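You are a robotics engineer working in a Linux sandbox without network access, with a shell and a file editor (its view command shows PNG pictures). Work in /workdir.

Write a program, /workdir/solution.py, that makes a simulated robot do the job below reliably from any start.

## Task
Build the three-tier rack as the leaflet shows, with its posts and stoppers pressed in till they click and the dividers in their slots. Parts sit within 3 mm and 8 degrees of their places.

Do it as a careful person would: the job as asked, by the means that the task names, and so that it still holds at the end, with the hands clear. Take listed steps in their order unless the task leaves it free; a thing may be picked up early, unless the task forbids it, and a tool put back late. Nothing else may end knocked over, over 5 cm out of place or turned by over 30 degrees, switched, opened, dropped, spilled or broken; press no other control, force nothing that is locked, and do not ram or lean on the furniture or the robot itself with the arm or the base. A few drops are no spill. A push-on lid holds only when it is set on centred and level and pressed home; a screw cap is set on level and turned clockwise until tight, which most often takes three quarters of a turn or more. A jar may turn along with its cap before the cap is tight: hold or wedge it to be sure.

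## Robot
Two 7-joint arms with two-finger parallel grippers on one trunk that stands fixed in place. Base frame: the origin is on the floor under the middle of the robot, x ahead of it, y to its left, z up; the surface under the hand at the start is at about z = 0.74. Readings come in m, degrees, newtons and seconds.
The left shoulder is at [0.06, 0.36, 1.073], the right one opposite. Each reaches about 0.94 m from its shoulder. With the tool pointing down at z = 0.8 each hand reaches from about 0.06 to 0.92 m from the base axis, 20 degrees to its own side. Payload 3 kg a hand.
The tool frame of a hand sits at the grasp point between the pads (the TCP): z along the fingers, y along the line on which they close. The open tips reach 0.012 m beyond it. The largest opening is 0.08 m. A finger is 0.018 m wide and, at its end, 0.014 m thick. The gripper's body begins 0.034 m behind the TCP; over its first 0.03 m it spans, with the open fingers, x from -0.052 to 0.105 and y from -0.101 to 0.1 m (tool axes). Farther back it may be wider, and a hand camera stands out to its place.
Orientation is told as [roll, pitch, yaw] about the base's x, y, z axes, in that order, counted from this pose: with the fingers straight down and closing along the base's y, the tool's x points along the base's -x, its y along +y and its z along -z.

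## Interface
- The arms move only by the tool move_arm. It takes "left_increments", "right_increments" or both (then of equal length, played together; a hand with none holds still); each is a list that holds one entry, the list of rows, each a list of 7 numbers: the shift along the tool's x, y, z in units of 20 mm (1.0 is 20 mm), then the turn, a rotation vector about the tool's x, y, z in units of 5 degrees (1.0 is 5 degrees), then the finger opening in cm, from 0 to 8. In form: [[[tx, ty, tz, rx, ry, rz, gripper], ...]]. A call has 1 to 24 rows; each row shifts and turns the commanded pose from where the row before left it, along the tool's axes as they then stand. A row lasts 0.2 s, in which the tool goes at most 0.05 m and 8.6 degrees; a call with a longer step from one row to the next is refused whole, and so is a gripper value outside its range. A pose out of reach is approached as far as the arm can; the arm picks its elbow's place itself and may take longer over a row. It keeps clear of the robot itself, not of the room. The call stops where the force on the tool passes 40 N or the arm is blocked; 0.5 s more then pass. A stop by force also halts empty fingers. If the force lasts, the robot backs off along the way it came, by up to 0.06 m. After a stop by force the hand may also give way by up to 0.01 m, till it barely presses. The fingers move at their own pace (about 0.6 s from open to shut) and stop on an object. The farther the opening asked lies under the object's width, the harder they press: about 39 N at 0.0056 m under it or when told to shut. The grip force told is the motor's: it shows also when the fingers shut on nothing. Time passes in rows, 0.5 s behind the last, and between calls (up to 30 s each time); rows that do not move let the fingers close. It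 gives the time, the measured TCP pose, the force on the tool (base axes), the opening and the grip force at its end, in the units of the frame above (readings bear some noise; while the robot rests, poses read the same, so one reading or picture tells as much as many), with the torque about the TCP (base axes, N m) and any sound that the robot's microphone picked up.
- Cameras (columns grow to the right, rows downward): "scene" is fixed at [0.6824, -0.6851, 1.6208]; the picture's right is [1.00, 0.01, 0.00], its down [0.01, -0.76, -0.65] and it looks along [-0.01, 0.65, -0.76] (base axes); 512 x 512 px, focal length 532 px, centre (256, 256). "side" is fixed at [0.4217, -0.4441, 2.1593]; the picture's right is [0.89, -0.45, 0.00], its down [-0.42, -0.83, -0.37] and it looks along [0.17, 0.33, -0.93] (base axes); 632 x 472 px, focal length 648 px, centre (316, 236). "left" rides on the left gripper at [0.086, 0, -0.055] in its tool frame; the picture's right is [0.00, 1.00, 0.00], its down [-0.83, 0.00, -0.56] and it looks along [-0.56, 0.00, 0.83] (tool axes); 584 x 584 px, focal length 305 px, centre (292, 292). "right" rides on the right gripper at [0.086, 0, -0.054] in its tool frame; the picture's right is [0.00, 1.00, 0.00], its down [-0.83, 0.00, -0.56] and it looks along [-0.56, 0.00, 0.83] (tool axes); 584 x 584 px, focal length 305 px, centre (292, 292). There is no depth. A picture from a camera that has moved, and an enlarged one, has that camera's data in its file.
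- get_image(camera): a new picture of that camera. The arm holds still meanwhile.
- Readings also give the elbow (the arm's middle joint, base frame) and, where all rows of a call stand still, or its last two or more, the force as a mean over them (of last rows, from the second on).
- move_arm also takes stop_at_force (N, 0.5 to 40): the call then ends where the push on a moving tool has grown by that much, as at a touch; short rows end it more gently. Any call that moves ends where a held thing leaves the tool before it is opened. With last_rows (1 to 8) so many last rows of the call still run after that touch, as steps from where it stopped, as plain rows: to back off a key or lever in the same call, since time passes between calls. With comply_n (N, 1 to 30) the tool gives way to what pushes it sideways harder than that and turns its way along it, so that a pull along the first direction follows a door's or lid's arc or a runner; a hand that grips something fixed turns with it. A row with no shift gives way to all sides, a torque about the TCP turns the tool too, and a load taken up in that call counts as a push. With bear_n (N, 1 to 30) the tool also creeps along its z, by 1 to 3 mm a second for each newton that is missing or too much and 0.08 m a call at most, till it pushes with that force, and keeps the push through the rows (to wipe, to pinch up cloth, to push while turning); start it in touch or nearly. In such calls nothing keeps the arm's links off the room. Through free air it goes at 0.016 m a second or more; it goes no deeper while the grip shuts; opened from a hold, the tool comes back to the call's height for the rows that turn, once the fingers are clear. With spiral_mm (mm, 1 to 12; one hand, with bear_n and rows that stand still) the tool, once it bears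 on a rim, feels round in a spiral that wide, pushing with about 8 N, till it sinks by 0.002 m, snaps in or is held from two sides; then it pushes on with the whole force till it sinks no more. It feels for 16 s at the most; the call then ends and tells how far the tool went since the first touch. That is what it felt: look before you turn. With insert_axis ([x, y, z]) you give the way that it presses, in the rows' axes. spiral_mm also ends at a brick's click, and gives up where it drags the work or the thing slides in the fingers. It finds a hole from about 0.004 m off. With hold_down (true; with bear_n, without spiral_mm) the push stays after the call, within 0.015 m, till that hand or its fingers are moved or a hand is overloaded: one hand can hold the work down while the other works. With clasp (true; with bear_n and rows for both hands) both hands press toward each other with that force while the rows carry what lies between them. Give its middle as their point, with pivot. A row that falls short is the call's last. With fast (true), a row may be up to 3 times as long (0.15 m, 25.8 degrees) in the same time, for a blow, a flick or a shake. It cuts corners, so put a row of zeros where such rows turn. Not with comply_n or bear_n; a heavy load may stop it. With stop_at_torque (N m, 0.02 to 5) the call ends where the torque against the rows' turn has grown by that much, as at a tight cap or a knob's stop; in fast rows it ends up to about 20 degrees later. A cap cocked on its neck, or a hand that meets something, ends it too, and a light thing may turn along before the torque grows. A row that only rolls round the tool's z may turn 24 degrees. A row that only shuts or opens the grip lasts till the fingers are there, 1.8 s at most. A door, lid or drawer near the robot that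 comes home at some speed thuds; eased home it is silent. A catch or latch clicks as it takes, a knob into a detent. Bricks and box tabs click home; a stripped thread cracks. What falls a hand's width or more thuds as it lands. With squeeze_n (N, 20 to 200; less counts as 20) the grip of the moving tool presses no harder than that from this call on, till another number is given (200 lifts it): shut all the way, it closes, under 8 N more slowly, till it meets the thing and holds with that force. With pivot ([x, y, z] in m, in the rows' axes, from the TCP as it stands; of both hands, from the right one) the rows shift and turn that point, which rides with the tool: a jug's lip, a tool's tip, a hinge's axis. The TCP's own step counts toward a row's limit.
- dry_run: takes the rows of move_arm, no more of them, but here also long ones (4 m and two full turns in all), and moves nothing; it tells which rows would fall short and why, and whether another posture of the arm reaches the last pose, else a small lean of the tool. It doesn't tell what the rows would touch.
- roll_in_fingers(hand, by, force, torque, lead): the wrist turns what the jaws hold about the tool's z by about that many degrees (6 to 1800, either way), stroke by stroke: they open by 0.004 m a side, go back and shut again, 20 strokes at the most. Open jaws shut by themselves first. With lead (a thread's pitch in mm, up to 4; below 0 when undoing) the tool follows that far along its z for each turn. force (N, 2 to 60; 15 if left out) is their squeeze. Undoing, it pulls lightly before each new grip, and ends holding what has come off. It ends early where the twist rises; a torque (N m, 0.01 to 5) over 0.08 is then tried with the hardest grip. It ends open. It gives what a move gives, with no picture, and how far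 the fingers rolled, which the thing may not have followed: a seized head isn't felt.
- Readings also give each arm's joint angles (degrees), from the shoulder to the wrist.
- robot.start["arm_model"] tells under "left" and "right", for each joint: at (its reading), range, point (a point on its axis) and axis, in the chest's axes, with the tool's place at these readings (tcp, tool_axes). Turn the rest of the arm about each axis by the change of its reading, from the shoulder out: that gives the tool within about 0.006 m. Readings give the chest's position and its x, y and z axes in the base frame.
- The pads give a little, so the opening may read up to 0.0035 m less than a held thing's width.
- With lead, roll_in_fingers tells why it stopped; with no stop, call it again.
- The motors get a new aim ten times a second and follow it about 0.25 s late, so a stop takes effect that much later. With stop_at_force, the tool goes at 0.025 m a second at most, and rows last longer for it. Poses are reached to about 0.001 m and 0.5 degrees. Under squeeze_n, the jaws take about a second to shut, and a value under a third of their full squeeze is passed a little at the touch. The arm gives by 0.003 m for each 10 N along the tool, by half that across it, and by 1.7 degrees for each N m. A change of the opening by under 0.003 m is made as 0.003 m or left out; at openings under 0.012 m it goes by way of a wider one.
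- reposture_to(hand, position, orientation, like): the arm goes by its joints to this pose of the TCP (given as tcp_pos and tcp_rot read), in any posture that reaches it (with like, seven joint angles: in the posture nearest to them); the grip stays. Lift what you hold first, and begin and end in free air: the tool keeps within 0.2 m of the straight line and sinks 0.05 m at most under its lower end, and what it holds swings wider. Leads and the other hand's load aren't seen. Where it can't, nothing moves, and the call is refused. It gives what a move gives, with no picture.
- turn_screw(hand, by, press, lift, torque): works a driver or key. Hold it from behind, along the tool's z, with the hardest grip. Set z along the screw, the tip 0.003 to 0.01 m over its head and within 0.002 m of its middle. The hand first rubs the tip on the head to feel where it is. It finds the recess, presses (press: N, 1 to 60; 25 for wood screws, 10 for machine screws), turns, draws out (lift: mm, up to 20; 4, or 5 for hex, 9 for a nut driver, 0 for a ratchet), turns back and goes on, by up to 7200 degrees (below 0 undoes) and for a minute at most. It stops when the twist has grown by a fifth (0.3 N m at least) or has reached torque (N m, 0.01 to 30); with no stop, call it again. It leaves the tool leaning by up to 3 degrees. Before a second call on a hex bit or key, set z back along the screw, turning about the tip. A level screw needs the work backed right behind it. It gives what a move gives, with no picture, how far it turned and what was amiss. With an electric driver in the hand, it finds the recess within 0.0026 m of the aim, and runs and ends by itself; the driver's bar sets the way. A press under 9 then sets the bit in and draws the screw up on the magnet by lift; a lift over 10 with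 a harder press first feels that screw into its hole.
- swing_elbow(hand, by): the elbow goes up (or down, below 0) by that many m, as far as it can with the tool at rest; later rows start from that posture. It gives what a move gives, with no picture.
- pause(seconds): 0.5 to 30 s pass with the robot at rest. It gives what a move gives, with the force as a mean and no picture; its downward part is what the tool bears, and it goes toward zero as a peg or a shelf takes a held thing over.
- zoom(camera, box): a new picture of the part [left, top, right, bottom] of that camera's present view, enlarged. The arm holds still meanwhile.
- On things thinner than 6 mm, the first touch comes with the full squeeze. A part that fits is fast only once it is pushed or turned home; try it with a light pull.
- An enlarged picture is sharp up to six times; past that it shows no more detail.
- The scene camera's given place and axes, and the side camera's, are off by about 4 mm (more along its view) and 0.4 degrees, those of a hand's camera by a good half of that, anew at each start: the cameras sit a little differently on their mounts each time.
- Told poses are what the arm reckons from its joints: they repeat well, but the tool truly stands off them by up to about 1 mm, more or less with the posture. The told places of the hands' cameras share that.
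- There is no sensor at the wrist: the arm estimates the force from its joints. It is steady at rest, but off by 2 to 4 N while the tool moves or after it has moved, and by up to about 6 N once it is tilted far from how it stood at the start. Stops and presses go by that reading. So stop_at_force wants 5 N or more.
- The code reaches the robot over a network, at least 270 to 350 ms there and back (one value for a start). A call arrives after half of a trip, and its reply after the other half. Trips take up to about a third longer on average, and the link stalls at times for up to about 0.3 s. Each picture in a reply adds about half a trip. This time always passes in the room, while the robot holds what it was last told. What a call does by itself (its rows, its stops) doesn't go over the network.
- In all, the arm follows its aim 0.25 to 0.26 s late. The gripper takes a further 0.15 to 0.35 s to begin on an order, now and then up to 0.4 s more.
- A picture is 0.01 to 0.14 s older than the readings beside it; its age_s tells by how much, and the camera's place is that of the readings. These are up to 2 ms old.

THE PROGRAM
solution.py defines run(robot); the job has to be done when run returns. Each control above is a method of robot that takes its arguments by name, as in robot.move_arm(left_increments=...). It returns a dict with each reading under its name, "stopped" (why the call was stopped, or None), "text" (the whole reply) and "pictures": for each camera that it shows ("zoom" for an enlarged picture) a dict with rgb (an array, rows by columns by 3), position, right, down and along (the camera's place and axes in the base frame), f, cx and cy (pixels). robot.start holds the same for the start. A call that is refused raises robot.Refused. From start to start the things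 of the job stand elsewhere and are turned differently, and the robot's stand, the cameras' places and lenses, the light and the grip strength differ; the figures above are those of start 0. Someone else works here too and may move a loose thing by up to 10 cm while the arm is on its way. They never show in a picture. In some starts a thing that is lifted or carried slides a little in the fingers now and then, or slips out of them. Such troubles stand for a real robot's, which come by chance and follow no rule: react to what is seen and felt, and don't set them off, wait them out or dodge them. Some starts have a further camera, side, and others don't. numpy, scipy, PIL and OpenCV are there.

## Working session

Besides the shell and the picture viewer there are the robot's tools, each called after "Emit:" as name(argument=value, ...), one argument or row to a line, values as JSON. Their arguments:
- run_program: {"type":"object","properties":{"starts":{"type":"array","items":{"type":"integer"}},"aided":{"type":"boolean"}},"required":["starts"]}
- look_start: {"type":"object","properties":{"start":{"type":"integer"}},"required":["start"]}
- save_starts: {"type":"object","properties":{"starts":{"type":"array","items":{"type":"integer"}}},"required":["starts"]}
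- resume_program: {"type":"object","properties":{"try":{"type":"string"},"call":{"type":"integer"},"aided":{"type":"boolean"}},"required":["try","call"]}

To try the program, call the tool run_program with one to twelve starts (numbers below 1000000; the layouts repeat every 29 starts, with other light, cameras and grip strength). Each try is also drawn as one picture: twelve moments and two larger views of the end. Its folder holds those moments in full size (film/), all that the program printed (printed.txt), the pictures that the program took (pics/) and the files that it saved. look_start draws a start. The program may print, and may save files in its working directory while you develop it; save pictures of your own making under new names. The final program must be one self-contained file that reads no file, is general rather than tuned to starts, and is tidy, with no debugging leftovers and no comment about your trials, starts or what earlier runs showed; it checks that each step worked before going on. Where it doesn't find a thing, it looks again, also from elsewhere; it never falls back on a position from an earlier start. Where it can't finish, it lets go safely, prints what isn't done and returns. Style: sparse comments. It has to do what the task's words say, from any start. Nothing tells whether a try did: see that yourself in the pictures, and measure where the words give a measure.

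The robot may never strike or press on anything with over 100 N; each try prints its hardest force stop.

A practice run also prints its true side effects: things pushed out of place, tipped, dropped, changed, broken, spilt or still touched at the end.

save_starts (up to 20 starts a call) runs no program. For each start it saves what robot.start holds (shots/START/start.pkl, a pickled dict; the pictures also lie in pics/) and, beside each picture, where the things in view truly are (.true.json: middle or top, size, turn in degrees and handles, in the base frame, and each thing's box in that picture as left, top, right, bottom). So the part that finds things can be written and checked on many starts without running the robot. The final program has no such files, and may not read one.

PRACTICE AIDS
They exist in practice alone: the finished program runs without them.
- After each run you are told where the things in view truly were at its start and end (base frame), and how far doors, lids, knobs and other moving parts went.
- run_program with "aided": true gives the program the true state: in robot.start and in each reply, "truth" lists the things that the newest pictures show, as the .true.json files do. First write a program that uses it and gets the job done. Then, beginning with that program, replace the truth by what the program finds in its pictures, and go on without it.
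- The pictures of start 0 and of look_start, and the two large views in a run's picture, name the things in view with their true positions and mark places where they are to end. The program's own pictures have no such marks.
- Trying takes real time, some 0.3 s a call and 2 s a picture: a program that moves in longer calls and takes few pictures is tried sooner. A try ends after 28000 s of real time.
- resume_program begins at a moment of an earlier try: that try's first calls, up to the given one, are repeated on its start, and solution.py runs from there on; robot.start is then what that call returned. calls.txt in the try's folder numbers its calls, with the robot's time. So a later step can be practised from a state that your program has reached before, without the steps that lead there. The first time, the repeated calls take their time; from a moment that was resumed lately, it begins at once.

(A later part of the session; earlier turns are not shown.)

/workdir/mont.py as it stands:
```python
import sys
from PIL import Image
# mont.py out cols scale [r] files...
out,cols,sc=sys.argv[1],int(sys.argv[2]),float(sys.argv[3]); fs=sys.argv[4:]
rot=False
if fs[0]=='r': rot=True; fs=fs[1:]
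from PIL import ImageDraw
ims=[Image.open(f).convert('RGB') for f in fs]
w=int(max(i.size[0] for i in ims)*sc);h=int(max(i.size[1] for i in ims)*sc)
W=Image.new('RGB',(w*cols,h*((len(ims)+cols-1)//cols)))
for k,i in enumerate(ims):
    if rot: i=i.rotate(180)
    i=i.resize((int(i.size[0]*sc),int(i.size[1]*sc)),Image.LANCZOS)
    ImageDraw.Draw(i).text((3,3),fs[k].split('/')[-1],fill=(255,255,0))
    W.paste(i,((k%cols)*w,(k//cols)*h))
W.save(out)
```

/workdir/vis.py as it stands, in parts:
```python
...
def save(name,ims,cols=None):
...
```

```bash
cd /workdir; echo == 13; sed -n '/STEP stopper/,$p' runs/011_start13/log.txt | tail -42 | cut -c1-270
```

```text
== 13
      t673 r (0.5767 -0.2525 0.8032 68.2 -0.3 -24.1) err [0.6, 0.4, 0.3] [0.3, -0.3, -0.1] F [0.1, 2.6, 0.5] w 0.0362 q [-33, 32, 40, 138, 16, 8, -83]   
      t674 r (0.5768 -0.2524 0.7947 68.2 -0.3 -24.1) err [0.7, 0.5, 0.8] [0.3, -0.3, -0.1] F [0.3, 0.2, 2.3] w 0.0362 q [-32, 33, 39, 137, 16, 6, -83]   
      t676 r (0.5765 -0.2523 0.7661 68.2 0.2 -24.3) err [0.4, 0.6, 0.2] [0.3, 0.2, -0.3] F [-0.7, 3.0, 1.1] w 0.0362 q [-30, 38, 37, 136, 15, 4, -84] {'stop_at_force': 10}  
      t677 r (0.5757 -0.2533 0.7661 68.2 0.2 -24.3) err [-0.5, -0.6, 0.1] [0.2, 0.1, -0.2] F [0.0, 2.5, 0.2] w 0.0208 q [-30, 38, 37, 136, 15, 4, -84]   
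      t679 r (0.5763 -0.2529 0.7952 68.2 0.2 -24.3) err [0.3, 0.0, -0.8] [0.1, 0.1, -0.1] F [-1.2, 0.4, 1.0] w 0.0208 q [-33, 33, 40, 137, 16, 7, -83]   
   aim (0.7756 -0.0134 1.0142 135.9 0.0 65.6)
      t685 r (0.7523 -0.0413 1.0491 127.4 0.4 45.4) err [1.3, 1.6, -1.1] [-0.2, 0.3, 0.1] F [1.0, 1.0, 1.4] w 0.0208 q [14, 46, 35, 67, -70, 86, -73]   
      t687 r (0.7772 -0.0127 1.0476 136.0 0.2 65.5) err [1.6, 0.7, -0.6] [0.1, 0.2, -0.1] F [0.3, 1.4, 2.3] w 0.0208 q [22, 49, 27, 66, -88, 84, -70]   
   watch 165 cost 3.80 (0.7781 0.2555 1.1608 -90.0 0.0 -36.0)
      t691 l (0.7791 0.2559 1.1611 -89.8 -0.1 -35.9) err [1.0, 0.4, 0.3] [0.2, -0.1, 0.1] F [0.1, -0.3, 1.7] w 0.0797 q [0, 33, -2, 64, 37, 86, -95]   
   inspect [('white stopper', 54, 0.74), ('teal tray', 302, 0.73), ('yellow divider', 115, 0.96)] held [-3.0, 0.1, 5.6, -0.2, -15.8, -1.2] tier [0.5, 0.2, 0.0, -0.0, -0.0, -0.2] drift [-0.1, 0.2, 1.1, 0.1, 0.3, 0.2] [-0.5, 0.1, -0.9, 0.0, 0.1, -0.3]
   picture v051_insp_stopper
      t694 r (0.7732 -0.0086 1.0512 135.4 -1.2 81.4) err [1.0, 1.0, -0.9] [-0.2, -0.1, -0.0] F [0.8, 1.9, 1.9] w 0.0208 q [27, 51, 22, 67, -99, 90, -63]   
      t696 r (0.7724 -0.0095 1.0513 135.4 -1.2 81.3) err [0.2, 0.1, -0.8] [-0.2, -0.0, -0.1] F [1.3, 2.2, 3.4] w 0.0208 q [27, 51, 22, 68, -99, 90, -63]   
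   inspect [('white stopper', 40, 0.88), ('teal tray', 284, 0.52), ('yellow divider', 123, 0.97)] held [1.5, -0.2, -2.8, 0.1, 0.3, -1.1] tier [0.1, 0.7, -0.0, -0.0, 0.0, 0.5] drift [0.0, 0.5, -0.7, -0.1, 0.0, -0.2] [0.2, 0.7, 1.5, 0.2, -0.1, -0.1]
   picture v052_insp_stopper
      t698 r (0.7722 -0.0107 1.0353 135.4 -2.2 81.3) err [-0.1, 0.2, 0.1] [-0.3, 0.1, 0.2] F [-0.2, 1.3, 2.2] w 0.0208 q [27, 52, 22, 68, -100, 89, -61]   
      t701 r (0.7719 -0.0107 1.0242 135.4 -2.1 81.3) err [-0.4, 0.2, 13.0] [-0.3, 0.1, 0.2] F [0.6, 2.2, 3.2] w 0.0208 q [27, 52, 21, 68, -99, 89, -60] {'stop_at_force': 7} stopped in row 8 (right hand): the force on the tool changed by as much as was asked; the command
   down to 8.1 mm, aside [-0.4, 0.1]
      t702 r (0.7728 -0.0109 1.0498 135.9 -2.1 81.2) err [0.5, 0.0, -0.4] [0.2, 0.1, 0.1] F [1.5, 1.2, 2.2] w 0.0208 q [27, 50, 21, 69, -99, 89, -62]   
   inspect [('white stopper', 39, 0.9), ('teal tray', 282, 0.54), ('yellow divider', 121, 0.97)] held [-0.1, -0.1, -0.1, 0.1, 0.1, 0.2] tier [0.4, -0.1, -0.0, -0.0, 0.0, -0.0] drift [-0.3, 0.7, -1.0, -0.1, 0.0, -0.2] [0.3, 0.5, 1.3, 0.1, -0.1, -0.1]
   picture v053_insp_stopper
      t705 r (0.7729 -0.0111 1.0354 135.9 -2.2 80.8) err [0.4, -0.4, 0.1] [0.3, -0.1, -0.2] F [0.7, 0.6, 3.2] w 0.0208 q [27, 51, 21, 69, -99, 88, -61]   
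      t708 r (0.7728 -0.0113 1.0246 135.9 -2.3 81.1) err [0.3, -0.6, 13.3] [0.3, -0.2, 0.1] F [-0.1, 0.6, 3.6] w 0.0208 q [28, 52, 20, 69, -99, 88, -60] {'stop_at_force': 7} stopped in row 8 (right hand): the force on the tool changed by as much as was asked; the comman
   down to 8.3 mm, aside [0.5, -0.5]
      t709 r (0.7723 -0.0102 1.0499 135.4 -2.0 80.7) err [-0.2, 0.5, -0.4] [-0.1, 0.1, -0.3] F [0.4, 0.8, 2.6] w 0.0208 q [28, 50, 20, 68, -98, 89, -62]   
   inspect [('white stopper', 40, 0.9), ('teal tray', 283, 0.55), ('yellow divider', 122, 0.97)] held [0.1, -0.1, 0.1, -0.0, -0.1, -0.3] tier [-0.1, -0.0, -0.0, -0.0, 0.0, -0.0] drift [-0.0, 0.8, -0.9, -0.1, 0.0, -0.2] [0.2, 0.5, 1.4, 0.1, -0.1, -0.1]
   picture v054_insp_stopper
      t712 r (0.7723 -0.0103 1.0353 135.5 -2.0 80.8) err [-0.0, 0.5, 0.2] [-0.0, 0.4, -0.3] F [0.4, 1.1, 3.3] w 0.0208 q [28, 51, 20, 68, -98, 88, -61]   
      t715 r (0.7718 -0.0100 1.0238 135.4 -2.2 81.1) err [-0.5, 0.8, 12.7] [-0.1, 0.2, -0.0] F [-0.1, 1.4, 3.4] w 0.0208 q [28, 52, 20, 68, -98, 88, -60] {'stop_at_force': 7} stopped in row 8 (right hand): the force on the tool changed by as much as was asked; the comma
   down to 7.6 mm, aside [-0.6, 0.7]
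      t716 r (0.7730 -0.0113 1.0502 135.4 -2.2 81.2) err [0.7, -0.5, 0.1] [-0.1, 0.2, 0.1] F [0.2, 0.2, 1.4] w 0.0208 q [28, 50, 19, 68, -97, 88, -62]   
   inspect [('white stopper', 39, 0.9), ('teal tray', 286, 0.56), ('yellow divider', 122, 0.97)] held [0.1, -0.1, -0.0, -0.0, 0.2, 0.7] tier [0.1, -0.0, -0.0, -0.0, 0.0, -0.0] drift [-0.2, 0.6, -1.0, -0.2, 0.0, -0.2] [0.3, 0.6, 1.3, 0.2, -0.1, -0.1]
   picture v055_insp_stopper
      t719 r (0.7730 -0.0107 1.0357 135.8 -1.9 80.7) err [0.6, 0.1, 0.6] [0.2, -0.1, -0.2] F [0.5, 1.2, 3.1] w 0.0208 q [28, 51, 19, 68, -97, 88, -61]   
      t722 r (0.7728 -0.0110 1.0247 135.8 -1.9 80.8) err [0.4, -0.2, 13.6] [0.2, -0.2, -0.1] F [1.8, 1.8, 2.4] w 0.0208 q [28, 52, 19, 68, -97, 88, -60] {'stop_at_force': 7} stopped in row 7 (right hand): the force on the tool changed by as much as was asked; the comman
   down to 8.6 mm, aside [0.5, -0.0]
      t723 r (0.7721 -0.0105 1.0500 135.7 -1.9 80.8) err [-0.3, 0.3, -0.1] [0.1, -0.2, -0.1] F [0.5, 1.7, 2.1] w 0.0208 q [29, 50, 19, 69, -97, 88, -62]   
TROUBLE the white stopper does not go into its place
      t724 l (0.7781 0.2560 1.1609 -89.8 -0.1 -35.9) err [-0.3, 0.4, 0.0] [0.2, -0.1, 0.1] F [1.0, 0.5, -0.7] w 0.0797 q [0, 32, -2, 64, 37, 86, -95]   
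      t726 l (0.7782 0.2562 1.2001 -89.8 -0.2 -35.8) err [-0.1, 0.4, -0.8] [0.0, -0.1, 0.1] F [2.0, 0.6, 0.6] w 0.0797 q [-1, 34, -1, 56, 36, 91, -91]   
GIVEUP a part is still in the hand
```

```bash
cd /workdir; echo == 0;  tail -32 runs/011_start0/log.txt | cut -c1-250
```

```text
== 0
      t525 r (0.7110 0.0146 1.0071 90.2 -0.1 -12.3) err [-0.1, -1.4, 0.1] [0.1, -0.2, -0.3] F [-0.5, -0.6, -2.1] w 0.003 q [164, -75, -92, 72, -68, 83, -35]   
      t528 r (0.7111 0.0154 0.9892 90.2 0.0 -12.0) err [0.0, -0.6, 4.2] [0.1, -0.1, 0.0] F [0.6, -0.8, 0.3] w 0.003 q [163, -77, -92, 72, -70, 82, -35] {'stop_at_force': 7} stopped in row 9 (right hand): the force on the tool changed by as much as wa
   down to -0.7 mm, aside [0.1, -0.5]
      t529 r (0.7111 0.0154 0.9892 90.2 0.0 -12.0) err [0.0, 0.0, 0.0] [0.0, 0.0, 0.0] F [0.5, -0.9, 0.4] w 0.022 q [163, -77, -92, 72, -70, 82, -35]   
      t531 r (0.7118 0.0145 1.0048 90.2 0.0 -12.0) err [0.7, -0.9, -29.4] [0.0, 0.0, 0.0] F [0.0, -0.1, -0.4] w 0.022 q [164, -76, -91, 71, -69, 84, -35]   
   verify [('teal tray', 349, 0.91), ('pink tray', 139, 0.95)] [-0.0, 0.4, 0.7, -0.3, -0.2, -0.0]
   picture v036_done_tray
STEP divider teal [ 0.7726 -0.0151  0.9631]
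pick yellow divider at [ 0.6516 -0.2804  0.7692] right cost 1.17 (0.6516 -0.2804 0.7812 0.1 0.0 24.0)
      t535 r (0.7119 0.0137 1.0110 89.7 0.0 -12.0) err [60.3, 294.1, 189.8] [89.6, 0.0, -36.0] F [0.5, 0.1, 0.6] w 0.05 q [164, -74, -93, 71, -67, 83, -35]   
TROUBLE the right arm falls short
      t536 l (0.5091 0.0856 1.1339 -15.0 -0.1 -35.8) err [0.1, 0.1, 0.3] [0.0, -0.1, 0.1] F [-1.3, -1.5, -1.5] w 0.0796 q [13, -21, 19, 143, -10, 23, 26]   
      t538 l (0.5091 0.0856 1.1742 -15.0 -0.1 -35.8) err [0.1, 0.0, 0.5] [0.0, -0.0, 0.1] F [-1.6, -1.4, -2.5] w 0.0796 q [15, -23, 17, 139, -7, 29, 23]   
      t539 r (0.7119 0.0137 1.0109 89.7 0.0 -12.0) err [0.0, 0.0, -0.1] [0.0, 0.0, -0.0] F [0.5, -0.1, 0.6] w 0.062 q [164, -74, -93, 71, -67, 83, -35]   
      t540 r (0.7118 0.0121 1.0175 89.7 0.0 -12.0) err [-0.1, -1.6, -33.5] [0.0, 0.0, -0.0] F [-0.3, 1.1, 0.3] w 0.062 q [164, -73, -92, 71, -67, 83, -35]   
pick yellow divider at [ 0.6516 -0.2804  0.7692] right cost 1.17 (0.6516 -0.2804 0.7812 0.1 0.0 24.0)
      t547 r (0.6516 -0.2793 0.8210 0.0 0.2 23.9) err [-0.0, 1.1, -0.2] [-0.1, 0.2, -0.1] F [-0.7, 1.0, 0.4] w 0.05 q [137, -73, -110, 90, -56, 89, 38]   
   confirm yellow divider 0.96 moved [0.9, -0.0, 0.1] lean 0 turn 0.1
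   picture v037_pick_divider
   grip (0.6525 -0.2805 0.7812 0.1 0.0 24.0) 0.020 cost 1.19
      t550 r (0.6529 -0.2804 0.8175 0.1 0.1 23.8) err [0.4, 0.1, -0.7] [-0.1, 0.1, -0.2] F [-0.7, 0.9, -0.2] w 0.02 q [137, -73, -110, 90, -56, 89, 38]   
      t551 r (0.6529 -0.2792 0.8088 0.1 0.1 23.9) err [0.4, 1.3, -0.4] [-0.1, 0.1, -0.1] F [-0.6, -0.8, 1.4] w 0.02 q [137, -73, -111, 90, -57, 88, 38]   
      t553 r (0.6524 -0.2805 0.7811 0.1 0.1 24.3) err [-0.1, -0.0, -0.1] [-0.1, 0.1, 0.3] F [0.2, -1.1, 1.1] w 0.02 q [138, -76, -113, 88, -58, 87, 37] {'stop_at_force': 10}  
      t554 r (0.6525 -0.2807 0.7812 0.1 0.1 24.3) err [0.0, -0.2, 0.0] [-0.1, 0.1, 0.2] F [0.1, -1.0, 1.9] w 0.004 q [138, -76, -113, 88, -58, 87, 37]   
      t556 r (0.6519 -0.2803 0.8106 0.1 0.1 24.3) err [-0.6, 0.3, -0.6] [-0.0, 0.0, 0.1] F [0.6, 1.0, -1.6] w 0.004 q [137, -73, -111, 89, -56, 89, 37]   
   aim (0.7727 -0.0151 0.9951 180.1 0.0 24.0)
      t562 r (0.7428 -0.0789 1.0623 136.5 -0.3 2.6) err [-3.4, -5.5, -5.5] [-4.1, -0.3, -1.5] F [-0.4, 1.1, -0.8] w 0.004 q [163, -67, -94, 64, -70, 97, -89]   
      t563 r (0.7438 -0.0792 1.0622 137.5 0.1 3.0) err [-28.9, -64.1, 11.1] [-42.6, 0.1, -21.0] F [-0.3, 2.6, -0.5] w 0.004 q [164, -67, -94, 63, -71, 97, -90]   
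TROUBLE the right arm falls short
      t564 l (0.5090 0.0857 1.1738 -15.0 -0.1 -35.8) err [-0.0, 0.1, -0.1] [0.0, -0.0, 0.0] F [-0.9, -1.0, -1.0] w 0.0796 q [15, -23, 17, 139, -7, 29, 23]   
      t566 l (0.5089 0.0859 1.2143 -15.0 -0.1 -35.7) err [-0.1, 0.3, 0.5] [0.0, -0.0, 0.1] F [-1.1, -1.0, -1.7] w 0.0796 q [16, -25, 16, 135, -6, 35, 21]   
GIVEUP a part is still in the hand
```

```bash
cd /workdir; echo == 0; grep -E '^      t[0-9]+ r' runs/011_start0/log.txt | sed -E 's/err .* q /q /; s/\{.*//; s/stopped.*//' | awk 'NR%2==1' | cut -c7-110 | head -75
```

```text
== 0
t4 r (0.5599 -0.2600 1.0998 0.0 0.0 0.0) q [14, -8, -2, 123, 0, 65, 12]   
t30 r (0.7722 -0.2684 0.9643 90.0 -0.1 0.0) q [-2, 37, 13, 82, -9, 62, -78]   
t38 r (0.6972 0.0275 1.0126 169.8 -0.1 25.2) q [16, 32, 22, 90, -40, 48, -112]   
t63 r (0.6521 -0.2282 0.8219 0.3 0.0 -11.9) q [18, 30, -5, 123, 0, 16, 14]   
t66 r (0.6516 -0.2283 0.8094 0.3 0.0 -11.9) q [18, 31, -5, 123, 0, 15, 14]   
t70 r (0.6514 -0.2285 0.7813 -0.0 0.0 -12.2) q [18, 35, -5, 122, 0, 12, 14]   
t75 r (0.7696 -0.0160 0.8407 0.0 0.0 -12.2) q [31, 55, -7, 72, 0, 43, 28]   
t87 r (0.7682 -0.0162 0.7852 0.4 0.0 -12.2) q [31, 61, -6, 70, 0, 39, 28] 
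t90 r (0.7681 -0.0170 0.8297 0.5 0.0 -12.1) q [31, 56, -6, 72, 0, 42, 28]   
t119 r (0.7692 -0.1528 0.9247 90.0 0.1 -35.8) q [0, 42, 13, 84, 34, 54, -101]   
t148 r (0.6139 0.2120 0.8615 29.9 0.1 -24.0) q [65, 53, -23, 82, 19, 26, 8]   
t151 r (0.6132 0.2119 0.8197 29.9 0.1 -24.1) q [64, 57, -21, 80, 20, 23, 8] 
t154 r (0.6134 0.2118 0.8495 29.9 0.1 -24.0) q [65, 54, -23, 82, 21, 26, 8]   
t166 r (0.8382 -0.0844 0.8639 30.5 -0.3 -24.2) q [28, 56, -13, 71, 26, 31, -27]   
t172 r (0.8390 -0.0839 0.8453 30.9 -0.4 -24.5) q [28, 58, -12, 70, 26, 30, -28] 
t177 r (0.8391 -0.0844 0.8439 31.0 -0.5 -24.6) q [28, 58, -11, 70, 26, 29, -28]   
t179 r (0.8389 -0.0843 0.8439 31.0 -0.5 -24.6) q [28, 58, -11, 70, 26, 29, -28]   
t183 r (0.8384 -0.0847 0.8839 31.0 -0.3 -24.1) q [28, 54, -12, 72, 24, 33, -26]   
t212 r (0.7396 -0.0581 0.9245 60.1 0.0 -35.9) q [30, 35, -9, 98, 59, 30, -84]   
t255 r (0.5603 -0.2249 0.9249 45.1 -0.1 -36.1) q [85, 12, -68, 141, 92, 25, -109]   
t326 r (0.5056 -0.0545 1.0295 15.2 0.0 -36.0) q [137, 35, -96, 142, 60, 17, -20]   
t400 r (0.3994 -0.5197 1.1006 20.1 0.3 0.0) q [108, 42, -141, 144, 27, 73, -69]   
t440 r (0.6034 -0.0570 1.0290 59.6 -0.6 -35.9) q [137, -18, -108, 130, 9, 14, -44]   
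t479 r (0.5629 -0.2235 1.0304 44.7 -0.1 -35.7) q [79, -24, -68, 149, -8, 11, -31]   
t500 r (0.7534 -0.2511 0.8371 90.0 -0.2 -12.0) q [149, -56, -132, 90, -35, 50, -66]   
t504 r (0.7543 -0.2508 0.7789 90.0 -0.2 -12.0) q [149, -64, -133, 87, -41, 48, -64] 
t507 r (0.7538 -0.2514 0.8092 89.9 0.0 -12.0) q [148, -61, -131, 88, -40, 50, -64]   
t523 r (0.7113 0.0142 1.0071 90.2 -0.1 -12.2) q [163, -74, -93, 72, -67, 82, -36]   
t525 r (0.7110 0.0146 1.0071 90.2 -0.1 -12.3) q [164, -75, -92, 72, -68, 83, -35]   
t529 r (0.7111 0.0154 0.9892 90.2 0.0 -12.0) q [163, -77, -92, 72, -70, 82, -35]   
t535 r (0.7119 0.0137 1.0110 89.7 0.0 -12.0) q [164, -74, -93, 71, -67, 83, -35]   
t540 r (0.7118 0.0121 1.0175 89.7 0.0 -12.0) q [164, -73, -92, 71, -67, 83, -35]   
t550 r (0.6529 -0.2804 0.8175 0.1 0.1 23.8) q [137, -73, -110, 90, -56, 89, 38]   
t553 r (0.6524 -0.2805 0.7811 0.1 0.1 24.3) q [138, -76, -113, 88, -58, 87, 37] 
t556 r (0.6519 -0.2803 0.8106 0.1 0.1 24.3) q [137, -73, -111, 89, -56, 89, 37]   
t563 r (0.7438 -0.0792 1.0622 137.5 0.1 3.0) q [164, -67, -94, 63, -71, 97, -90]   
```

```bash
cd /workdir; echo == 2;  tail -34 runs/011_start2/log.txt | cut -c1-290; echo == 5; grep -n -B7 -A3 'TROUBLE the left arm was' runs/011_start5/log.txt | cut -c1-290
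```

```text
== 2
      t830 r (0.6376 0.0847 0.8202 1.9 -0.3 -34.7) err [-1.0, -1.0, -1.1] [0.1, -0.3, 0.3] F [-0.4, -0.8, 1.4] w 0.08 q [79, 58, -42, 101, 29, 10, 30]   
   confirm white stopper 0.75 moved [0.2, -0.5, -1.3] lean 91 turn -1.6
   picture v059_pick_stopper
TROUBLE the white stopper does not lie as it seemed
      t832 l (0.3998 0.5195 1.1001 -19.8 -0.1 0.2) err [0.0, -0.3, 0.1] [0.1, -0.0, 0.2] F [0.0, -0.3, -0.3] w 0.08 q [25, -44, -42, 144, -29, 75, -19]   
      t833 l (0.4000 0.5194 1.1399 -19.8 -0.1 0.1) err [0.2, -0.3, -0.1] [0.1, -0.0, 0.0] F [-0.2, 0.2, 0.1] w 0.08 q [26, -45, -40, 139, -27, 80, -19]   
      t834 r (0.6376 0.0846 0.8204 1.9 -0.3 -34.7) err [-0.6, -0.8, -0.5] [0.1, -0.2, 0.2] F [0.2, -1.4, 1.7] w 0.08 q [79, 57, -42, 101, 29, 10, 30]   
      t836 r (0.6377 0.0841 0.8604 1.9 -0.3 -34.6) err [-0.3, -1.0, -0.3] [0.1, -0.1, 0.2] F [0.3, -0.4, -0.7] w 0.08 q [81, 53, -44, 103, 28, 13, 30]   
relay [0.7473 0.2208 0.7605] 1.4 [1.5, 3.0, 1.8, 1.4, 2.2, 1.8, 2.6, 1.4, 1.8, 1.7, 1.8, 1.9]
pick white stopper at [0.7473 0.2208 0.7605] left cost 1.41 (0.7473 0.2208 0.7647 4.2 0.0 12.0)
      t844 r (0.3980 -0.5205 1.0987 19.8 0.0 -0.2) err [-2.0, -0.5, -1.3] [-0.2, 0.0, -0.2] F [0.2, -0.4, 0.0] w 0.08 q [12, -39, -33, 145, -21, 70, -27]   
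      t850 l (0.7472 0.2190 0.8267 4.3 -0.7 12.0) err [-0.1, -1.8, 22.0] [0.1, -0.7, 0.0] F [0.9, -0.9, 1.0] w 0.08 q [37, 59, -39, 73, 39, 73, -3]  stopped in row 24 (left hand): the arm was blocked; the commanded pose is now the measured one the left forearm leant on something, up to 22 
TROUBLE the left arm was stopped: stopped in row 24 (left hand): the arm was blocked; the commanded pose is now the measured one
      t851 l (0.7475 0.2191 0.8278 4.3 -0.7 11.9) err [0.3, 0.1, 1.1] [-0.0, -0.0, -0.1] F [0.8, -1.4, 1.1] w 0.08 q [37, 59, -39, 73, 39, 73, -3]   stops so far: 1
      t853 l (0.7475 0.2193 0.8677 4.3 -0.7 11.9) err [0.2, 0.3, 0.6] [-0.0, -0.0, -0.1] F [1.4, -0.3, 0.1] w 0.08 q [37, 56, -40, 74, 37, 76, -2]   stops so far: 1
      t854 r (0.3990 -0.5201 1.0983 19.8 0.0 -0.2) err [1.0, 0.4, -0.4] [0.0, 0.0, 0.0] F [-0.7, -0.6, -1.0] w 0.08 q [12, -39, -33, 145, -21, 70, -27]   stops so far: 1
      t855 r (0.3983 -0.5201 1.1387 19.8 0.0 -0.2) err [-0.1, 0.3, 0.1] [0.0, 0.0, 0.0] F [0.5, -0.1, -2.4] w 0.08 q [12, -40, -31, 140, -20, 76, -27]   stops so far: 1
relay [0.7473 0.2208 0.7605] 1.4 [1.5, 3.0, 1.8, 1.4, 2.2, 1.8, 2.6, 1.4, 1.8, 1.7, 1.8, 1.9]
pick white stopper at [0.7473 0.2208 0.7605] left cost 1.41 (0.7473 0.2208 0.7647 4.2 0.0 12.0)
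      t860 l (0.7505 0.2198 0.8254 4.3 -0.1 11.7) err [3.2, -1.0, 20.7] [0.1, -0.1, -0.3] F [0.5, 0.0, 1.9] w 0.08 q [36, 60, -38, 72, 37, 72, -2]  stopped in row 10 (left hand): the arm was blocked (forearm on something outside); the commanded pose is now t the left forearm leant on somet
TROUBLE the left arm was stopped: stopped in row 10 (left hand): the arm was blocked (forearm on something outside); the commanded pose is now the measured one
      t861 l (0.7500 0.2197 0.8255 4.3 0.0 11.8) err [-0.5, -0.1, 0.1] [-0.0, 0.1, 0.1] F [0.5, 0.0, 1.8] w 0.08 q [36, 60, -38, 72, 37, 72, -2]   the left forearm leant on something, up to 5 N stops so far: 2
      t862 l (0.7501 0.2201 0.8645 4.3 0.0 11.7) err [-0.2, 0.3, -0.9] [-0.0, 0.1, -0.0] F [0.8, -1.0, -1.7] w 0.08 q [37, 56, -39, 73, 36, 75, -1]   stops so far: 2
      t864 r (0.3983 -0.5202 1.1384 19.8 0.0 -0.2) err [-0.0, 0.1, -0.2] [0.0, 0.0, 0.0] F [-1.1, 1.1, -0.6] w 0.08 q [12, -40, -31, 140, -20, 76, -27]   stops so far: 2
      t865 r (0.3980 -0.5204 1.1778 19.8 0.0 -0.2) err [-0.3, -0.2, -0.7] [0.0, 0.0, 0.0] F [-0.3, 0.3, -1.1] w 0.08 q [13, -40, -29, 135, -18, 82, -28]   stops so far: 2
relay [0.7473 0.2208 0.7605] 1.4 [1.5, 3.0, 1.8, 1.4, 2.2, 1.8, 2.6, 1.4, 1.8, 1.7, 1.8, 1.9]
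pick white stopper at [0.7473 0.2208 0.7605] left cost 1.41 (0.7473 0.2208 0.7647 4.2 0.0 12.0)
      t870 l (0.7488 0.2190 0.8244 4.4 -0.5 12.0) err [1.5, -1.8, 19.7] [0.2, -0.5, 0.0] F [1.5, 0.1, -0.2] w 0.08 q [36, 59, -38, 73, 38, 72, -2]  stopped in row 10 (left hand): the arm was blocked (forearm on something outside); the commanded pose is now t the left forearm leant on somet
TROUBLE the left arm was stopped: stopped in row 10 (left hand): the arm was blocked (forearm on something outside); the commanded pose is now the measured one
      t871 l (0.7488 0.2189 0.8244 4.4 -0.5 12.0) err [0.0, -0.1, 0.0] [0.0, 0.0, 0.0] F [1.6, -0.1, -0.1] w 0.08 q [36, 59, -38, 73, 38, 72, -2]   the left forearm leant on something, up to 5 N stops so far: 3
      t873 l (0.7484 0.2191 0.8644 4.4 -0.4 12.0) err [-0.4, 0.1, -0.0] [-0.0, 0.1, -0.0] F [-1.0, -0.7, -1.2] w 0.08 q [36, 56, -39, 73, 36, 75, -2]   the left forearm leant on something, up to 5 N stops so far: 3
      t874 r (0.3978 -0.5203 1.1781 19.8 0.0 -0.2) err [-0.4, -0.0, -0.2] [0.0, 0.0, 0.0] F [1.0, 0.2, -0.9] w 0.08 q [13, -40, -29, 135, -18, 82, -28]   stops so far: 3
      t876 r (0.3981 -0.5202 1.2181 19.8 0.0 -0.2) err [0.0, 0.1, -0.1] [0.0, 0.0, 0.0] F [0.0, 0.0, -2.3] w 0.08 q [13, -39, -27, 129, -17, 87, -28]   stops so far: 3
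GIVEUP a step keeps failing
== 5
526-      t785 l (0.6480 0.0763 0.8052 -116.7 -0.1 -23.9) err [0.7, 0.2, 0.3] [-0.3, -0.1, 0.1] F [0.7, 0.8, -0.1] w 0.0799 q [-111, -68, 116, 95, 85, 81, -138]   
527-   confirm white stopper 0.73 moved [-2.7, -3.8, -1.5] lean 90 turn 0.7
528-   picture v058_pick_stopper
529-   grip (0.6467 0.0768 0.7663 -115.7 0.0 -24.0) 0.044 cost 3.28
530-      t788 l (0.6470 0.0769 0.8029 -115.7 -0.1 -23.9) err [0.3, 0.1, -0.4] [-0.0, -0.1, 0.1] F [0.6, 0.3, -1.2] w 0.044 q [-111, -68, 116, 95, 86, 81, -137]   
531-      t789 l (0.6491 0.0748 0.8025 -115.7 0.7 -24.1) err [2.4, -2.0, 8.2] [0.1, 0.7, -0.1] F [0.1, 0.5, -0.8] w 0.044 q [-111, -68, 116, 95, 86, 80, -137]   the left forearm leant on something, up to 34 N hardest press of base, trunk or arm so far: 34 N
532-      t790 l (0.6503 0.0739 0.8022 -115.7 1.2 -24.2) err [3.6, -2.9, 7.9] [0.1, 1.2, -0.2] F [-0.1, 0.7, -1.3] w 0.044 q [-111, -68, 116, 95, 87, 80, -138]  stopped in row 1 (left hand): the arm was blocked (forearm on something outside); the commanded pose is now th the left forearm l
533:TROUBLE the left arm was stopped: stopped in row 1 (left hand): the arm was blocked (forearm on something outside); the commanded pose is now the measured one
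534-      t792 l (0.6504 0.0738 0.8022 -115.6 1.3 -24.3) err [0.1, -0.1, 0.0] [0.0, 0.1, -0.1] F [-0.2, 0.9, -1.2] w 0.0559 q [-111, -68, 116, 95, 87, 80, -138]   the left forearm leant on something, up to 9 N hardest press of base, trunk or arm so far: 40 N stops so far: 1
535-      t794 l (0.6497 0.0742 0.8413 -115.7 1.2 -24.2) err [-0.6, 0.3, -0.9] [-0.0, -0.0, 0.0] F [1.2, 0.1, 0.0] w 0.0559 q [-110, -64, 114, 97, 84, 82, -136]   the left forearm leant on something, up to 6 N hardest press of base, trunk or arm so far: 40 N stops so far: 1
536-      t795 r (0.8059 -0.1806 1.0560 89.6 -0.1 -45.4) err [-0.0, 0.2, -0.5] [0.0, 0.0, 0.0] F [-1.6, 0.6, -0.9] w 0.0477 q [6, 41, -3, 67, 50, 75, -101]   hardest press of base, trunk or arm so far: 40 N stops so far: 1
```

```bash
cd /workdir/runs/011_start13; grep -v '^      t' log.txt | sed -n '/STEP stopper/,$p' | head -30 | cut -c1-200; python3 ../../mont.py /tmp/m.jpg 2 0.75 v051_insp_stopper.jpg v052_insp_stopper.jpg; python3 - <<'E'
from PIL import Image
a=Image.open('v051_insp_stopper.jpg');b=Image.open('v052_insp_stopper.jpg')
im=Image.new('RGB',(a.width,a.height*2));im.paste(a,(0,0));im.paste(b,(0,a.height));im.save('/tmp/m.jpg',quality=90)
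E
```

```text
STEP stopper teal [ 0.7829 -0.2147  0.9847]
pick white stopper at [ 0.5219 -0.147   0.7524] right cost 1.67 (0.5214 -0.1456 0.7580 109.0 0.0 35.0)
   confirm white stopper 0.89 moved [0.9, 0.4, -0.0] lean 81 turn 1.3
   picture v046_pick_stopper
   grip (0.5223 -0.1452 0.7580 110.3 0.0 35.0) 0.036 cost 1.72
   aim (0.7829 -0.2201 1.0101 90.0 0.0 -46.1)
   watch 199 cost 2.47 (0.6600 -0.1454 1.1129 -30.0 0.0 -36.0)
   inspect [('white stopper', 79, 0.96), ('teal tray', 331, 0.72), ('yellow divider', 70, 0.91)] held [-0.1, 0.3, 0.9, 0.4, -8.0, -0.2] tier [-0.6, -0.5, 0.0, 0.0, -0.0, -0.1] drift [-0.0, 0.3, 1.2, 0
   picture v047_insp_stopper
   inspect [('white stopper', 76, 0.95), ('teal tray', 356, 0.8), ('yellow divider', 67, 0.91)] held [0.6, 0.2, -0.1, 0.3, -0.5, 0.3] tier [0.2, 0.5, 0.0, 0.0, -0.0, 0.0] drift [0.4, 0.1, 1.1, 0.2, 0.
   picture v048_insp_stopper
   down to 1.2 mm, aside [0.3, 0.1]
   pressed to 0.1 mm, clicked True
   verify [('white stopper', 39, 0.54), ('teal tray', 105, 0.98)] [0.0, -0.2, 0.2, -0.0, -0.1, 0.0]
   picture v049_done_stopper
STEP stopper teal [ 0.7795 -0.0172  0.9847]
pick white stopper at [ 0.5742 -0.2453  0.76  ] right cost 2.70 (0.5717 -0.2513 0.7653 67.7 0.0 -24.0)
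   confirm white stopper 0.79 moved [4.3, -1.6, 0.6] lean 90 turn 0.2
   picture v050_pick_stopper
   grip (0.5761 -0.2529 0.7659 67.9 0.0 -24.0) 0.036 cost 2.83
   aim (0.7756 -0.0134 1.0142 135.9 0.0 65.6)
   watch 165 cost 3.80 (0.7781 0.2555 1.1608 -90.0 0.0 -36.0)
   inspect [('white stopper', 54, 0.74), ('teal tray', 302, 0.73), ('yellow divider', 115, 0.96)] held [-3.0, 0.1, 5.6, -0.2, -15.8, -1.2] tier [0.5, 0.2, 0.0, -0.0, -0.0, -0.2] drift [-0.1, 0.2, 1.1,
   picture v051_insp_stopper
   inspect [('white stopper', 40, 0.88), ('teal tray', 284, 0.52), ('yellow divider', 123, 0.97)] held [1.5, -0.2, -2.8, 0.1, 0.3, -1.1] tier [0.1, 0.7, -0.0, -0.0, 0.0, 0.5] drift [0.0, 0.5, -0.7, -0
   picture v052_insp_stopper
   down to 8.1 mm, aside [-0.4, 0.1]
   inspect [('white stopper', 39, 0.9), ('teal tray', 282, 0.54), ('yellow divider', 121, 0.97)] held [-0.1, -0.1, -0.1, 0.1, 0.1, 0.2] tier [0.4, -0.1, -0.0, -0.0, 0.0, -0.0] drift [-0.3, 0.7, -1.0, 
   picture v053_insp_stopper
   down to 8.3 mm, aside [0.5, -0.5]
```

View /tmp/m.jpg

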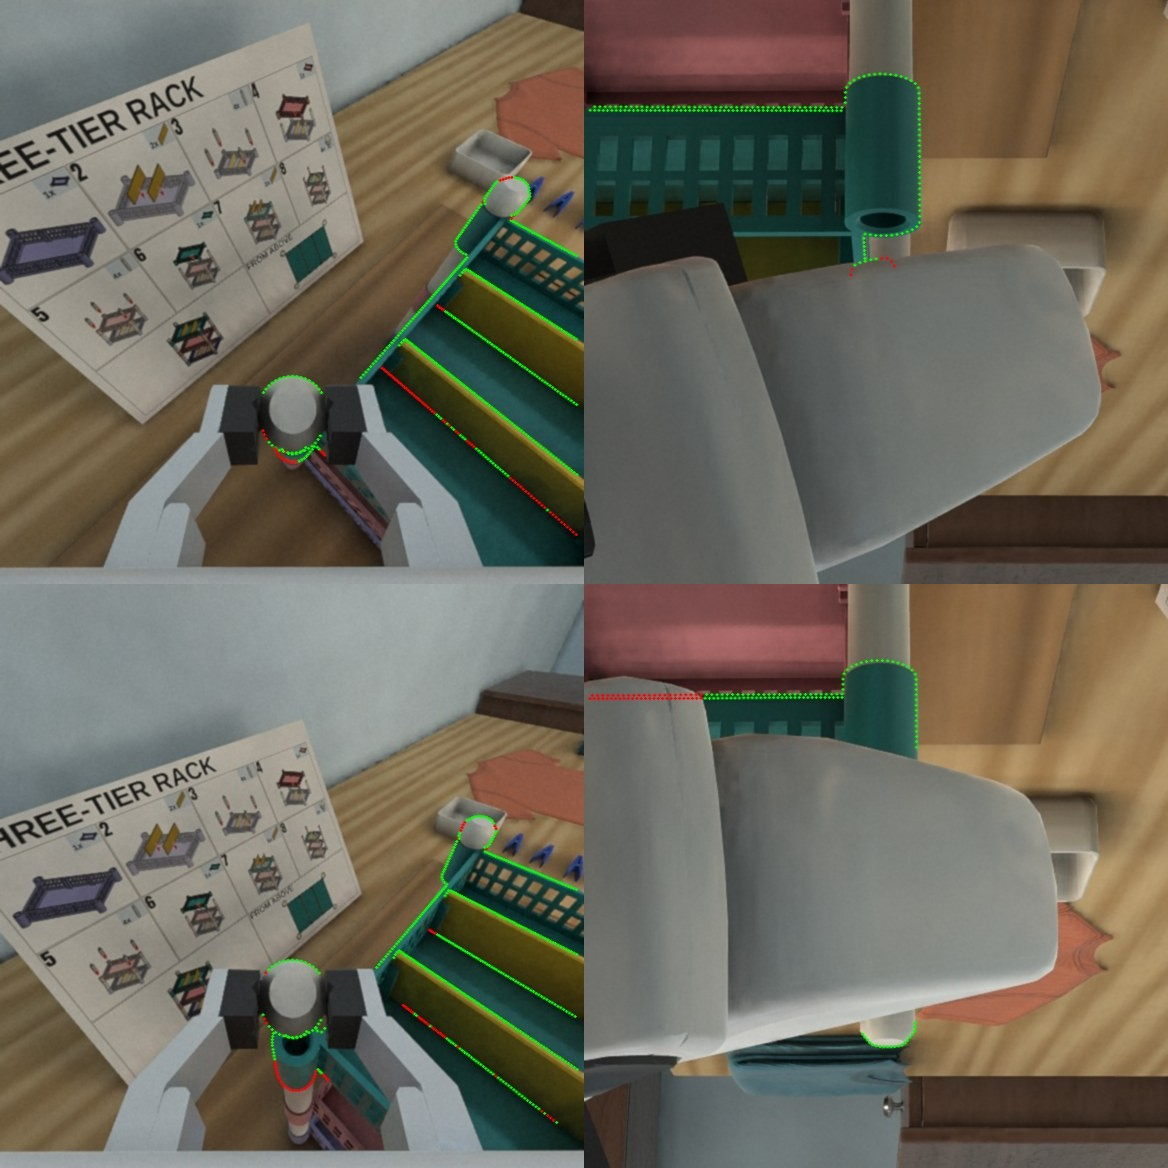

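```bash
cd /workdir/runs/; for s in 3 5; do echo == $s; grep -v '^      t' 011_start$s/log.txt | head -9| cut -c1-120;  grep -v '^      t' 011_start$s/log.txt | sed -n '/STEP stopper/,$p' | grep -v -E 'picture|inspect|watch|verify|down to' | cut -c1-140; done
```

```text
== 3
bench {'tray': 3, 'post': 8, 'divider': 4, 'stopper': 4} kit [ 0.5748 -0.1265] leaflet [ 0.9395 -0.1292] doubts 4
    lavender tray [ 0.7538 -0.1215  0.7692] lean 0 head 80.5
    pink tray [0.7694 0.1375 0.7694] lean 0 head 89.6
    teal tray [ 0.773  -0.3929  0.7691] lean 0 head 89.7
    white stopper [ 0.6518 -0.2776  0.7601] lean 89 head 122.2
    white stopper [ 0.616  -0.2098  0.7599] lean 90 head 129.0
    white stopper [ 0.589  -0.0086  0.7598] lean 92 head 146.6
    white stopper [ 0.6066 -0.0956  0.76  ] lean 99 head 111.6
sites 1.08 1.08
STEP stopper teal [ 0.8373 -0.0341  0.9853]
relay [ 0.589  -0.0086  0.7598] 1.5 [2.5, 3.1, 2.0, 3.2, 3.1, 2.0, 2.3, 2.0, 2.3, 3.1, 3.1, 3.1]
pick white stopper at [ 0.589  -0.0086  0.7598] right cost 1.50 (0.5868 -0.0012 0.7624 56.6 0.0 0.0)
   confirm white stopper 0.87 moved [1.3, 3.0, 0.3] lean 90 turn -0.5
   grip (0.5882 0.0019 0.7627 56.2 0.0 0.0) 0.044 cost 2.41
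   aim (0.5833 -0.0342 0.7781 -30.0 -0.1 -0.1)
   confirm white stopper 0.89 moved [-2.3, -0.6, -0.7] lean 92 turn -2.6
pick white stopper at [ 0.573  -0.0371  0.7758] left cost 2.56 (0.5695 -0.0426 0.7810 -122.6 0.0 24.0)
   confirm white stopper 0.88 moved [1.1, -0.2, 0.3] lean 94 turn 1.9
   grip (0.5708 -0.0428 0.7813 -120.6 0.0 24.0) 0.036 cost 2.80
   aim (0.8339 -0.0295 1.0135 -53.6 0.1 -70.5)
   pressed to 0.3 mm, clicked True
STEP stopper teal [ 0.8065 -0.2294  0.9852]
relay [ 0.6518 -0.2776  0.7601] 2.8 [1.6, 1.4, 2.6, 1.6, 1.4, 2.4, 2.7, 2.6, 2.7, 1.4, 1.5, 2.7]
pick white stopper at [ 0.6518 -0.2776  0.7601] right cost 2.77 (0.6503 -0.2728 0.7627 107.2 0.0 0.0)
   confirm white stopper 0.86 moved [3.4, 1.9, 0.1] lean 89 turn -0.1
   confirm white stopper 0.82 moved [-0.1, 0.2, -0.0] lean 90 turn 0.2
   grip (0.6536 -0.2707 0.7644 107.3 0.0 -12.0) 0.035 cost 2.88
   aim (0.5808 0.0735 0.7808 -0.0 -0.2 -11.8)
   confirm white stopper 0.88 moved [-1.0, -0.5, -1.2] lean 88 turn 14.6
pick white stopper at [0.575  0.073  0.7753] right cost 2.70 (0.5707 0.0719 0.7795 14.6 0.0 -12.0)
   confirm white stopper 0.88 moved [0.1, -0.1, -0.1] lean 89 turn 0.2
   grip (0.5708 0.0717 0.7794 14.8 0.0 -12.0) 0.036 cost 2.73
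   aim (0.8058 -0.2335 1.0129 -99.5 0.0 76.9)
   pressed to -0.4 mm, clicked True
STEP stopper teal [ 0.7008 -0.016   0.9852]
relay [ 0.616  -0.2098  0.7599] 3.0 [1.4, 1.9, 1.2, 2.0, 1.9, 1.2, 1.4, 1.3, 1.4, 1.9, 1.4, 1.9]
pick white stopper at [ 0.616  -0.2098  0.7599] left cost 3.04 (0.6164 -0.2062 0.7655 -6.0 0.0 -35.0)
   confirm white stopper 0.76 moved [3.3, 1.7, 0.4] lean 90 turn 0.0
   grip (0.6197 -0.2045 0.7659 -6.0 0.0 -35.0) 0.043 cost 3.14
   aim (0.5765 0.0700 0.7820 -179.9 0.3 -35.0)
   confirm white stopper 0.45 moved [-4.7, -1.5, -2.9] lean 98 turn -39.0
TROUBLE no stopper can be brought to its place
relay [0.5713 0.0719 0.7736] 1.0 [1.4, 1.9, 1.2, 2.0, 1.9, 1.2, 1.4, 1.3, 1.4, 1.9, 1.4, 1.9]
pick white stopper at [0.5713 0.0719 0.7736] left cost 1.01 (0.5713 0.0719 0.7792 -38.8 0.0 0.0)
   confirm white stopper 0.89 moved [5.1, -0.4, 1.6] lean 104 turn 4.1
   grip (0.5764 0.0715 0.7778 -34.4 0.0 0.0) 0.033 cost 0.77
   aim (0.5753 -0.0365 0.7789 -0.2 0.1 0.0)
   confirm white stopper 0.00 moved [0.0, 0.0, 0.0] lean 90 turn 0.0
search 0.5753836660505255 -0.036543349823068186 {'tray': 0, 'post': 0, 'divider': 0, 'stopper': 1}
bench {'tray': 1, 'post': 0, 'divider': 0, 'stopper': 2} kit [ 0.5748 -0.1265] leaflet [ 0.9395 -0.1292] doubts 10
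    lavender tray [ 0.7528 -0.1227  0.7692] lean 0 head 81.1
    white stopper [ 0.6066 -0.0956  0.76  ] lean 99 head 111.6
    white stopper [ 0.6722 -0.0649  0.7597] lean 89 head -20.6
TROUBLE the white stopper was not where it had been
relay [ 0.6066 -0.0956  0.76  ] 3.2 [1.4, 1.9, 1.2, 1.4, 1.9, 1.2, 2.0, 1.9, 1.2, 1.4, 1.9, 2.4]
pick white stopper at [ 0.6066 -0.0956  0.76  ] left cost 3.18 (0.6109 -0.0896 0.7685 -173.4 0.0 35.0)
   confirm white stopper 0.88 moved [4.2, -0.5, 1.1] lean 90 turn -20.9
   grip (0.6107 -0.0901 0.7666 -179.2 0.0 35.0) 0.044 cost 1.66
   aim (0.5790 0.0682 0.7823 30.0 0.1 35.0)
   confirm white stopper 0.86 moved [-0.7, -0.4, -1.2] lean 88 turn -2.5
pick white stopper at [0.5753 0.0731 0.7753] right cost 2.12 (0.5746 0.0744 0.7807 117.5 0.0 45.0)
   confirm white stopper 0.87 moved [0.3, -0.4, -0.2] lean 85 turn 1.7
   grip (0.5749 0.0740 0.7805 119.1 0.0 45.0) 0.036 cost 2.16
   aim (0.6952 -0.0153 1.0096 -7.3 0.0 -40.5)
   pressed to 0.6 mm, clicked True
STEP stopper teal [ 0.676  -0.2118  0.9851]
TROUBLE no stopper can be brought to its place
TROUBLE no stopper can be brought to its place
TROUBLE no stopper can be brought to its place
TROUBLE no stopper can be brought to its place
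GIVEUP a step keeps failing
== 5
bench {'tray': 3, 'post': 8, 'divider': 4, 'stopper': 4} kit [ 0.5808 -0.0709] leaflet [0.9402 0.0145] doubts 8
    lavender tray [ 0.7356 -0.0721  0.7689] lean 0 head 89.5
    pink tray [0.7758 0.1927 0.7688] lean 0 head 89.5
    teal tray [ 0.7785 -0.3376  0.7686] lean 0 head 89.6
    white stopper [ 0.6674 -0.2145  0.7598] lean 89 head 84.4
    white stopper [ 0.6168 -0.0325  0.7595] lean 90 head 72.6
    white stopper [0.6527 0.0735 0.7596] lean 89 head 153.6
    white stopper [ 0.5804 -0.1943  0.7598] lean 90 head -36.7
sites 0.51 0.51
STEP stopper teal [0.8083 0.0233 0.9849]
pick white stopper at [ 0.581  -0.1247  0.7766] left cost 2.56 (0.5745 -0.1247 0.7818 -180.1 0.0 24.0)
   confirm white stopper 0.85 moved [1.4, -1.1, -2.0] lean 90 turn 0.2
TROUBLE the white stopper does not lie as it seemed
pick white stopper at [ 0.582  -0.0352  0.7756] left cost 2.64 (0.5735 -0.0352 0.7811 -180.5 0.0 45.0)
   confirm white stopper 0.90 moved [0.2, -0.3, -0.9] lean 89 turn -0.3
   grip (0.5738 -0.0354 0.7802 -180.8 0.0 45.0) 0.036 cost 2.66
   aim (0.8054 0.0284 1.0157 -60.7 0.0 -44.0)
   pressed to 0.3 mm, clicked True
STEP stopper teal [ 0.8048 -0.1761  0.9849]
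relay [ 0.5824 -0.1258  0.7746] 1.2 [1.7, 1.5, 4.2, 1.7, 4.2, 2.7, 2.3, 7.8, 2.7, 2.3, 3.6, 1.8]
pick white stopper at [ 0.5824 -0.1258  0.7746] left cost 1.18 (0.5824 -0.1258 0.7818 0.1 0.0 -12.0)
   confirm white stopper 0.88 moved [-0.8, 1.2, -0.0] lean 90 turn -0.0
   grip (0.5816 -0.1247 0.7818 0.1 0.0 -12.0) 0.033 cost 1.22
   aim (0.5808 -0.0308 0.7836 0.1 -0.1 -12.1)
   confirm white stopper 0.88 moved [-0.0, 3.3, -1.7] lean 90 turn 0.0
pick white stopper at [ 0.5812 -0.0275  0.7748] right cost 2.12 (0.5767 -0.0275 0.7802 180.0 0.0 45.0)
   confirm white stopper 0.89 moved [1.0, -0.3, 1.4] lean 89 turn 0.0
   grip (0.5777 -0.0279 0.7816 180.0 0.0 45.0) 0.036 cost 2.17
   aim (0.8047 -0.1814 1.0122 88.9 -0.0 -43.9)
   pressed to -0.1 mm, clicked True
STEP stopper teal [0.6709 0.0231 0.9849]
relay [0.6527 0.0735 0.7596] 2.0 [1.4, 1.8, 2.0, 1.4, 2.0, 1.4, 2.6, 2.1, 1.9, 2.0, 2.0, 1.4]
pick white stopper at [0.6527 0.0735 0.7596] left cost 1.99 (0.6473 0.0761 0.7649 -116.4 0.0 -24.0)
   confirm white stopper 0.73 moved [-2.7, -3.8, -1.5] lean 90 turn 0.7
   grip (0.6467 0.0768 0.7663 -115.7 0.0 -24.0) 0.044 cost 3.28
TROUBLE the left arm was stopped: stopped in row 1 (left hand): the arm was blocked (forearm on something outside); the commanded pose is no
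relay [ 0.5804 -0.1943  0.7598] 2.3 [1.4, 1.8, 2.0, 1.4, 2.0, 1.4, 2.6, 2.1, 1.5, 2.6, 1.9, 1.9]
pick white stopper at [ 0.5804 -0.1943  0.7598] right cost 2.27 (0.5837 -0.2010 0.7624 68.3 0.0 0.0)
   confirm white stopper 0.88 moved [-2.7, -3.2, -0.3] lean 90 turn -0.0
   grip (0.5829 -0.1996 0.7622 68.3 0.0 0.0) 0.046 cost 1.72
   aim (0.5876 0.1309 0.7785 105.0 0.0 -0.1)
   confirm white stopper 0.87 moved [-1.2, 0.4, -1.9] lean 89 turn 0.9
TROUBLE no stopper can be brought to its place
relay [0.5812 0.1296 0.7746] 1.1 [1.4, 1.8, 2.0, 1.4, 2.0, 1.4, 2.6, 2.1, 1.5, 2.6, 1.9, 1.9]
pick white stopper at [0.5812 0.1296 0.7746] left cost 1.06 (0.5812 0.1296 0.7802 0.9 0.0 0.0)
   confirm white stopper 0.87 moved [-0.7, 0.9, -0.6] lean 91 turn -1.4
   grip (0.5805 0.1305 0.7796 -0.4 0.0 0.0) 0.033 cost 1.17
   aim (0.5816 0.0192 0.7820 0.0 -0.3 0.0)
   confirm white stopper 0.89 moved [-2.1, -4.2, -1.5] lean 95 turn -2.9
pick white stopper at [0.5794 0.015  0.775 ] right cost 2.63 (0.5779 0.0151 0.7804 177.1 0.0 45.0)
   confirm white stopper 0.90 moved [1.9, -0.4, 1.0] lean 94 turn 0.0
   grip (0.5768 0.0148 0.7814 177.2 0.0 45.0) 0.036 cost 2.66
   aim (0.6650 0.0247 1.0114 -15.7 0.0 -48.9)
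   pressed to 0.6 mm, clicked True
STEP stopper teal [ 0.6681 -0.1732  0.9848]
relay [0.65   0.0697 0.7581] 2.7 [1.5, 1.3, 2.6, 1.5, 2.6, 2.0, 2.1, 2.6, 2.0, 2.1, 2.4, 1.5]
pick white stopper at [0.65   0.0697 0.7581] left cost 2.74 (0.6446 0.0723 0.7667 64.3 0.0 35.0)
   confirm white stopper 0.90 moved [-0.7, -0.6, -0.2] lean 90 turn -1.0
   grip (0.6439 0.0718 0.7665 63.3 0.0 35.0) 0.044 cost 2.82
   aim (0.5849 0.0142 0.7854 -150.0 0.2 34.9)
   confirm white stopper 0.88 moved [-1.1, -4.2, -2.1] lean 88 turn 6.6
TROUBLE no stopper can be brought to its place
relay [0.5804 0.015  0.7744] 1.1 [1.5, 1.3, 2.6, 1.5, 2.6, 2.0, 2.1, 2.6, 2.0, 2.1, 2.4, 1.5]
pick white stopper at [0.5804 0.015  0.7744] right cost 1.08 (0.5804 0.0150 0.7816 126.6 0.0 12.0)
   confirm white stopper 0.82 moved [-0.8, -0.4, 0.8] lean 89 turn -2.1
   grip (0.5796 0.0146 0.7793 124.5 0.0 12.0) 0.033 cost 0.64
   aim (0.5827 0.1291 0.7807 180.1 0.1 11.7)
TROUBLE the right arm falls short
GIVEUP a part is still in the hand
```

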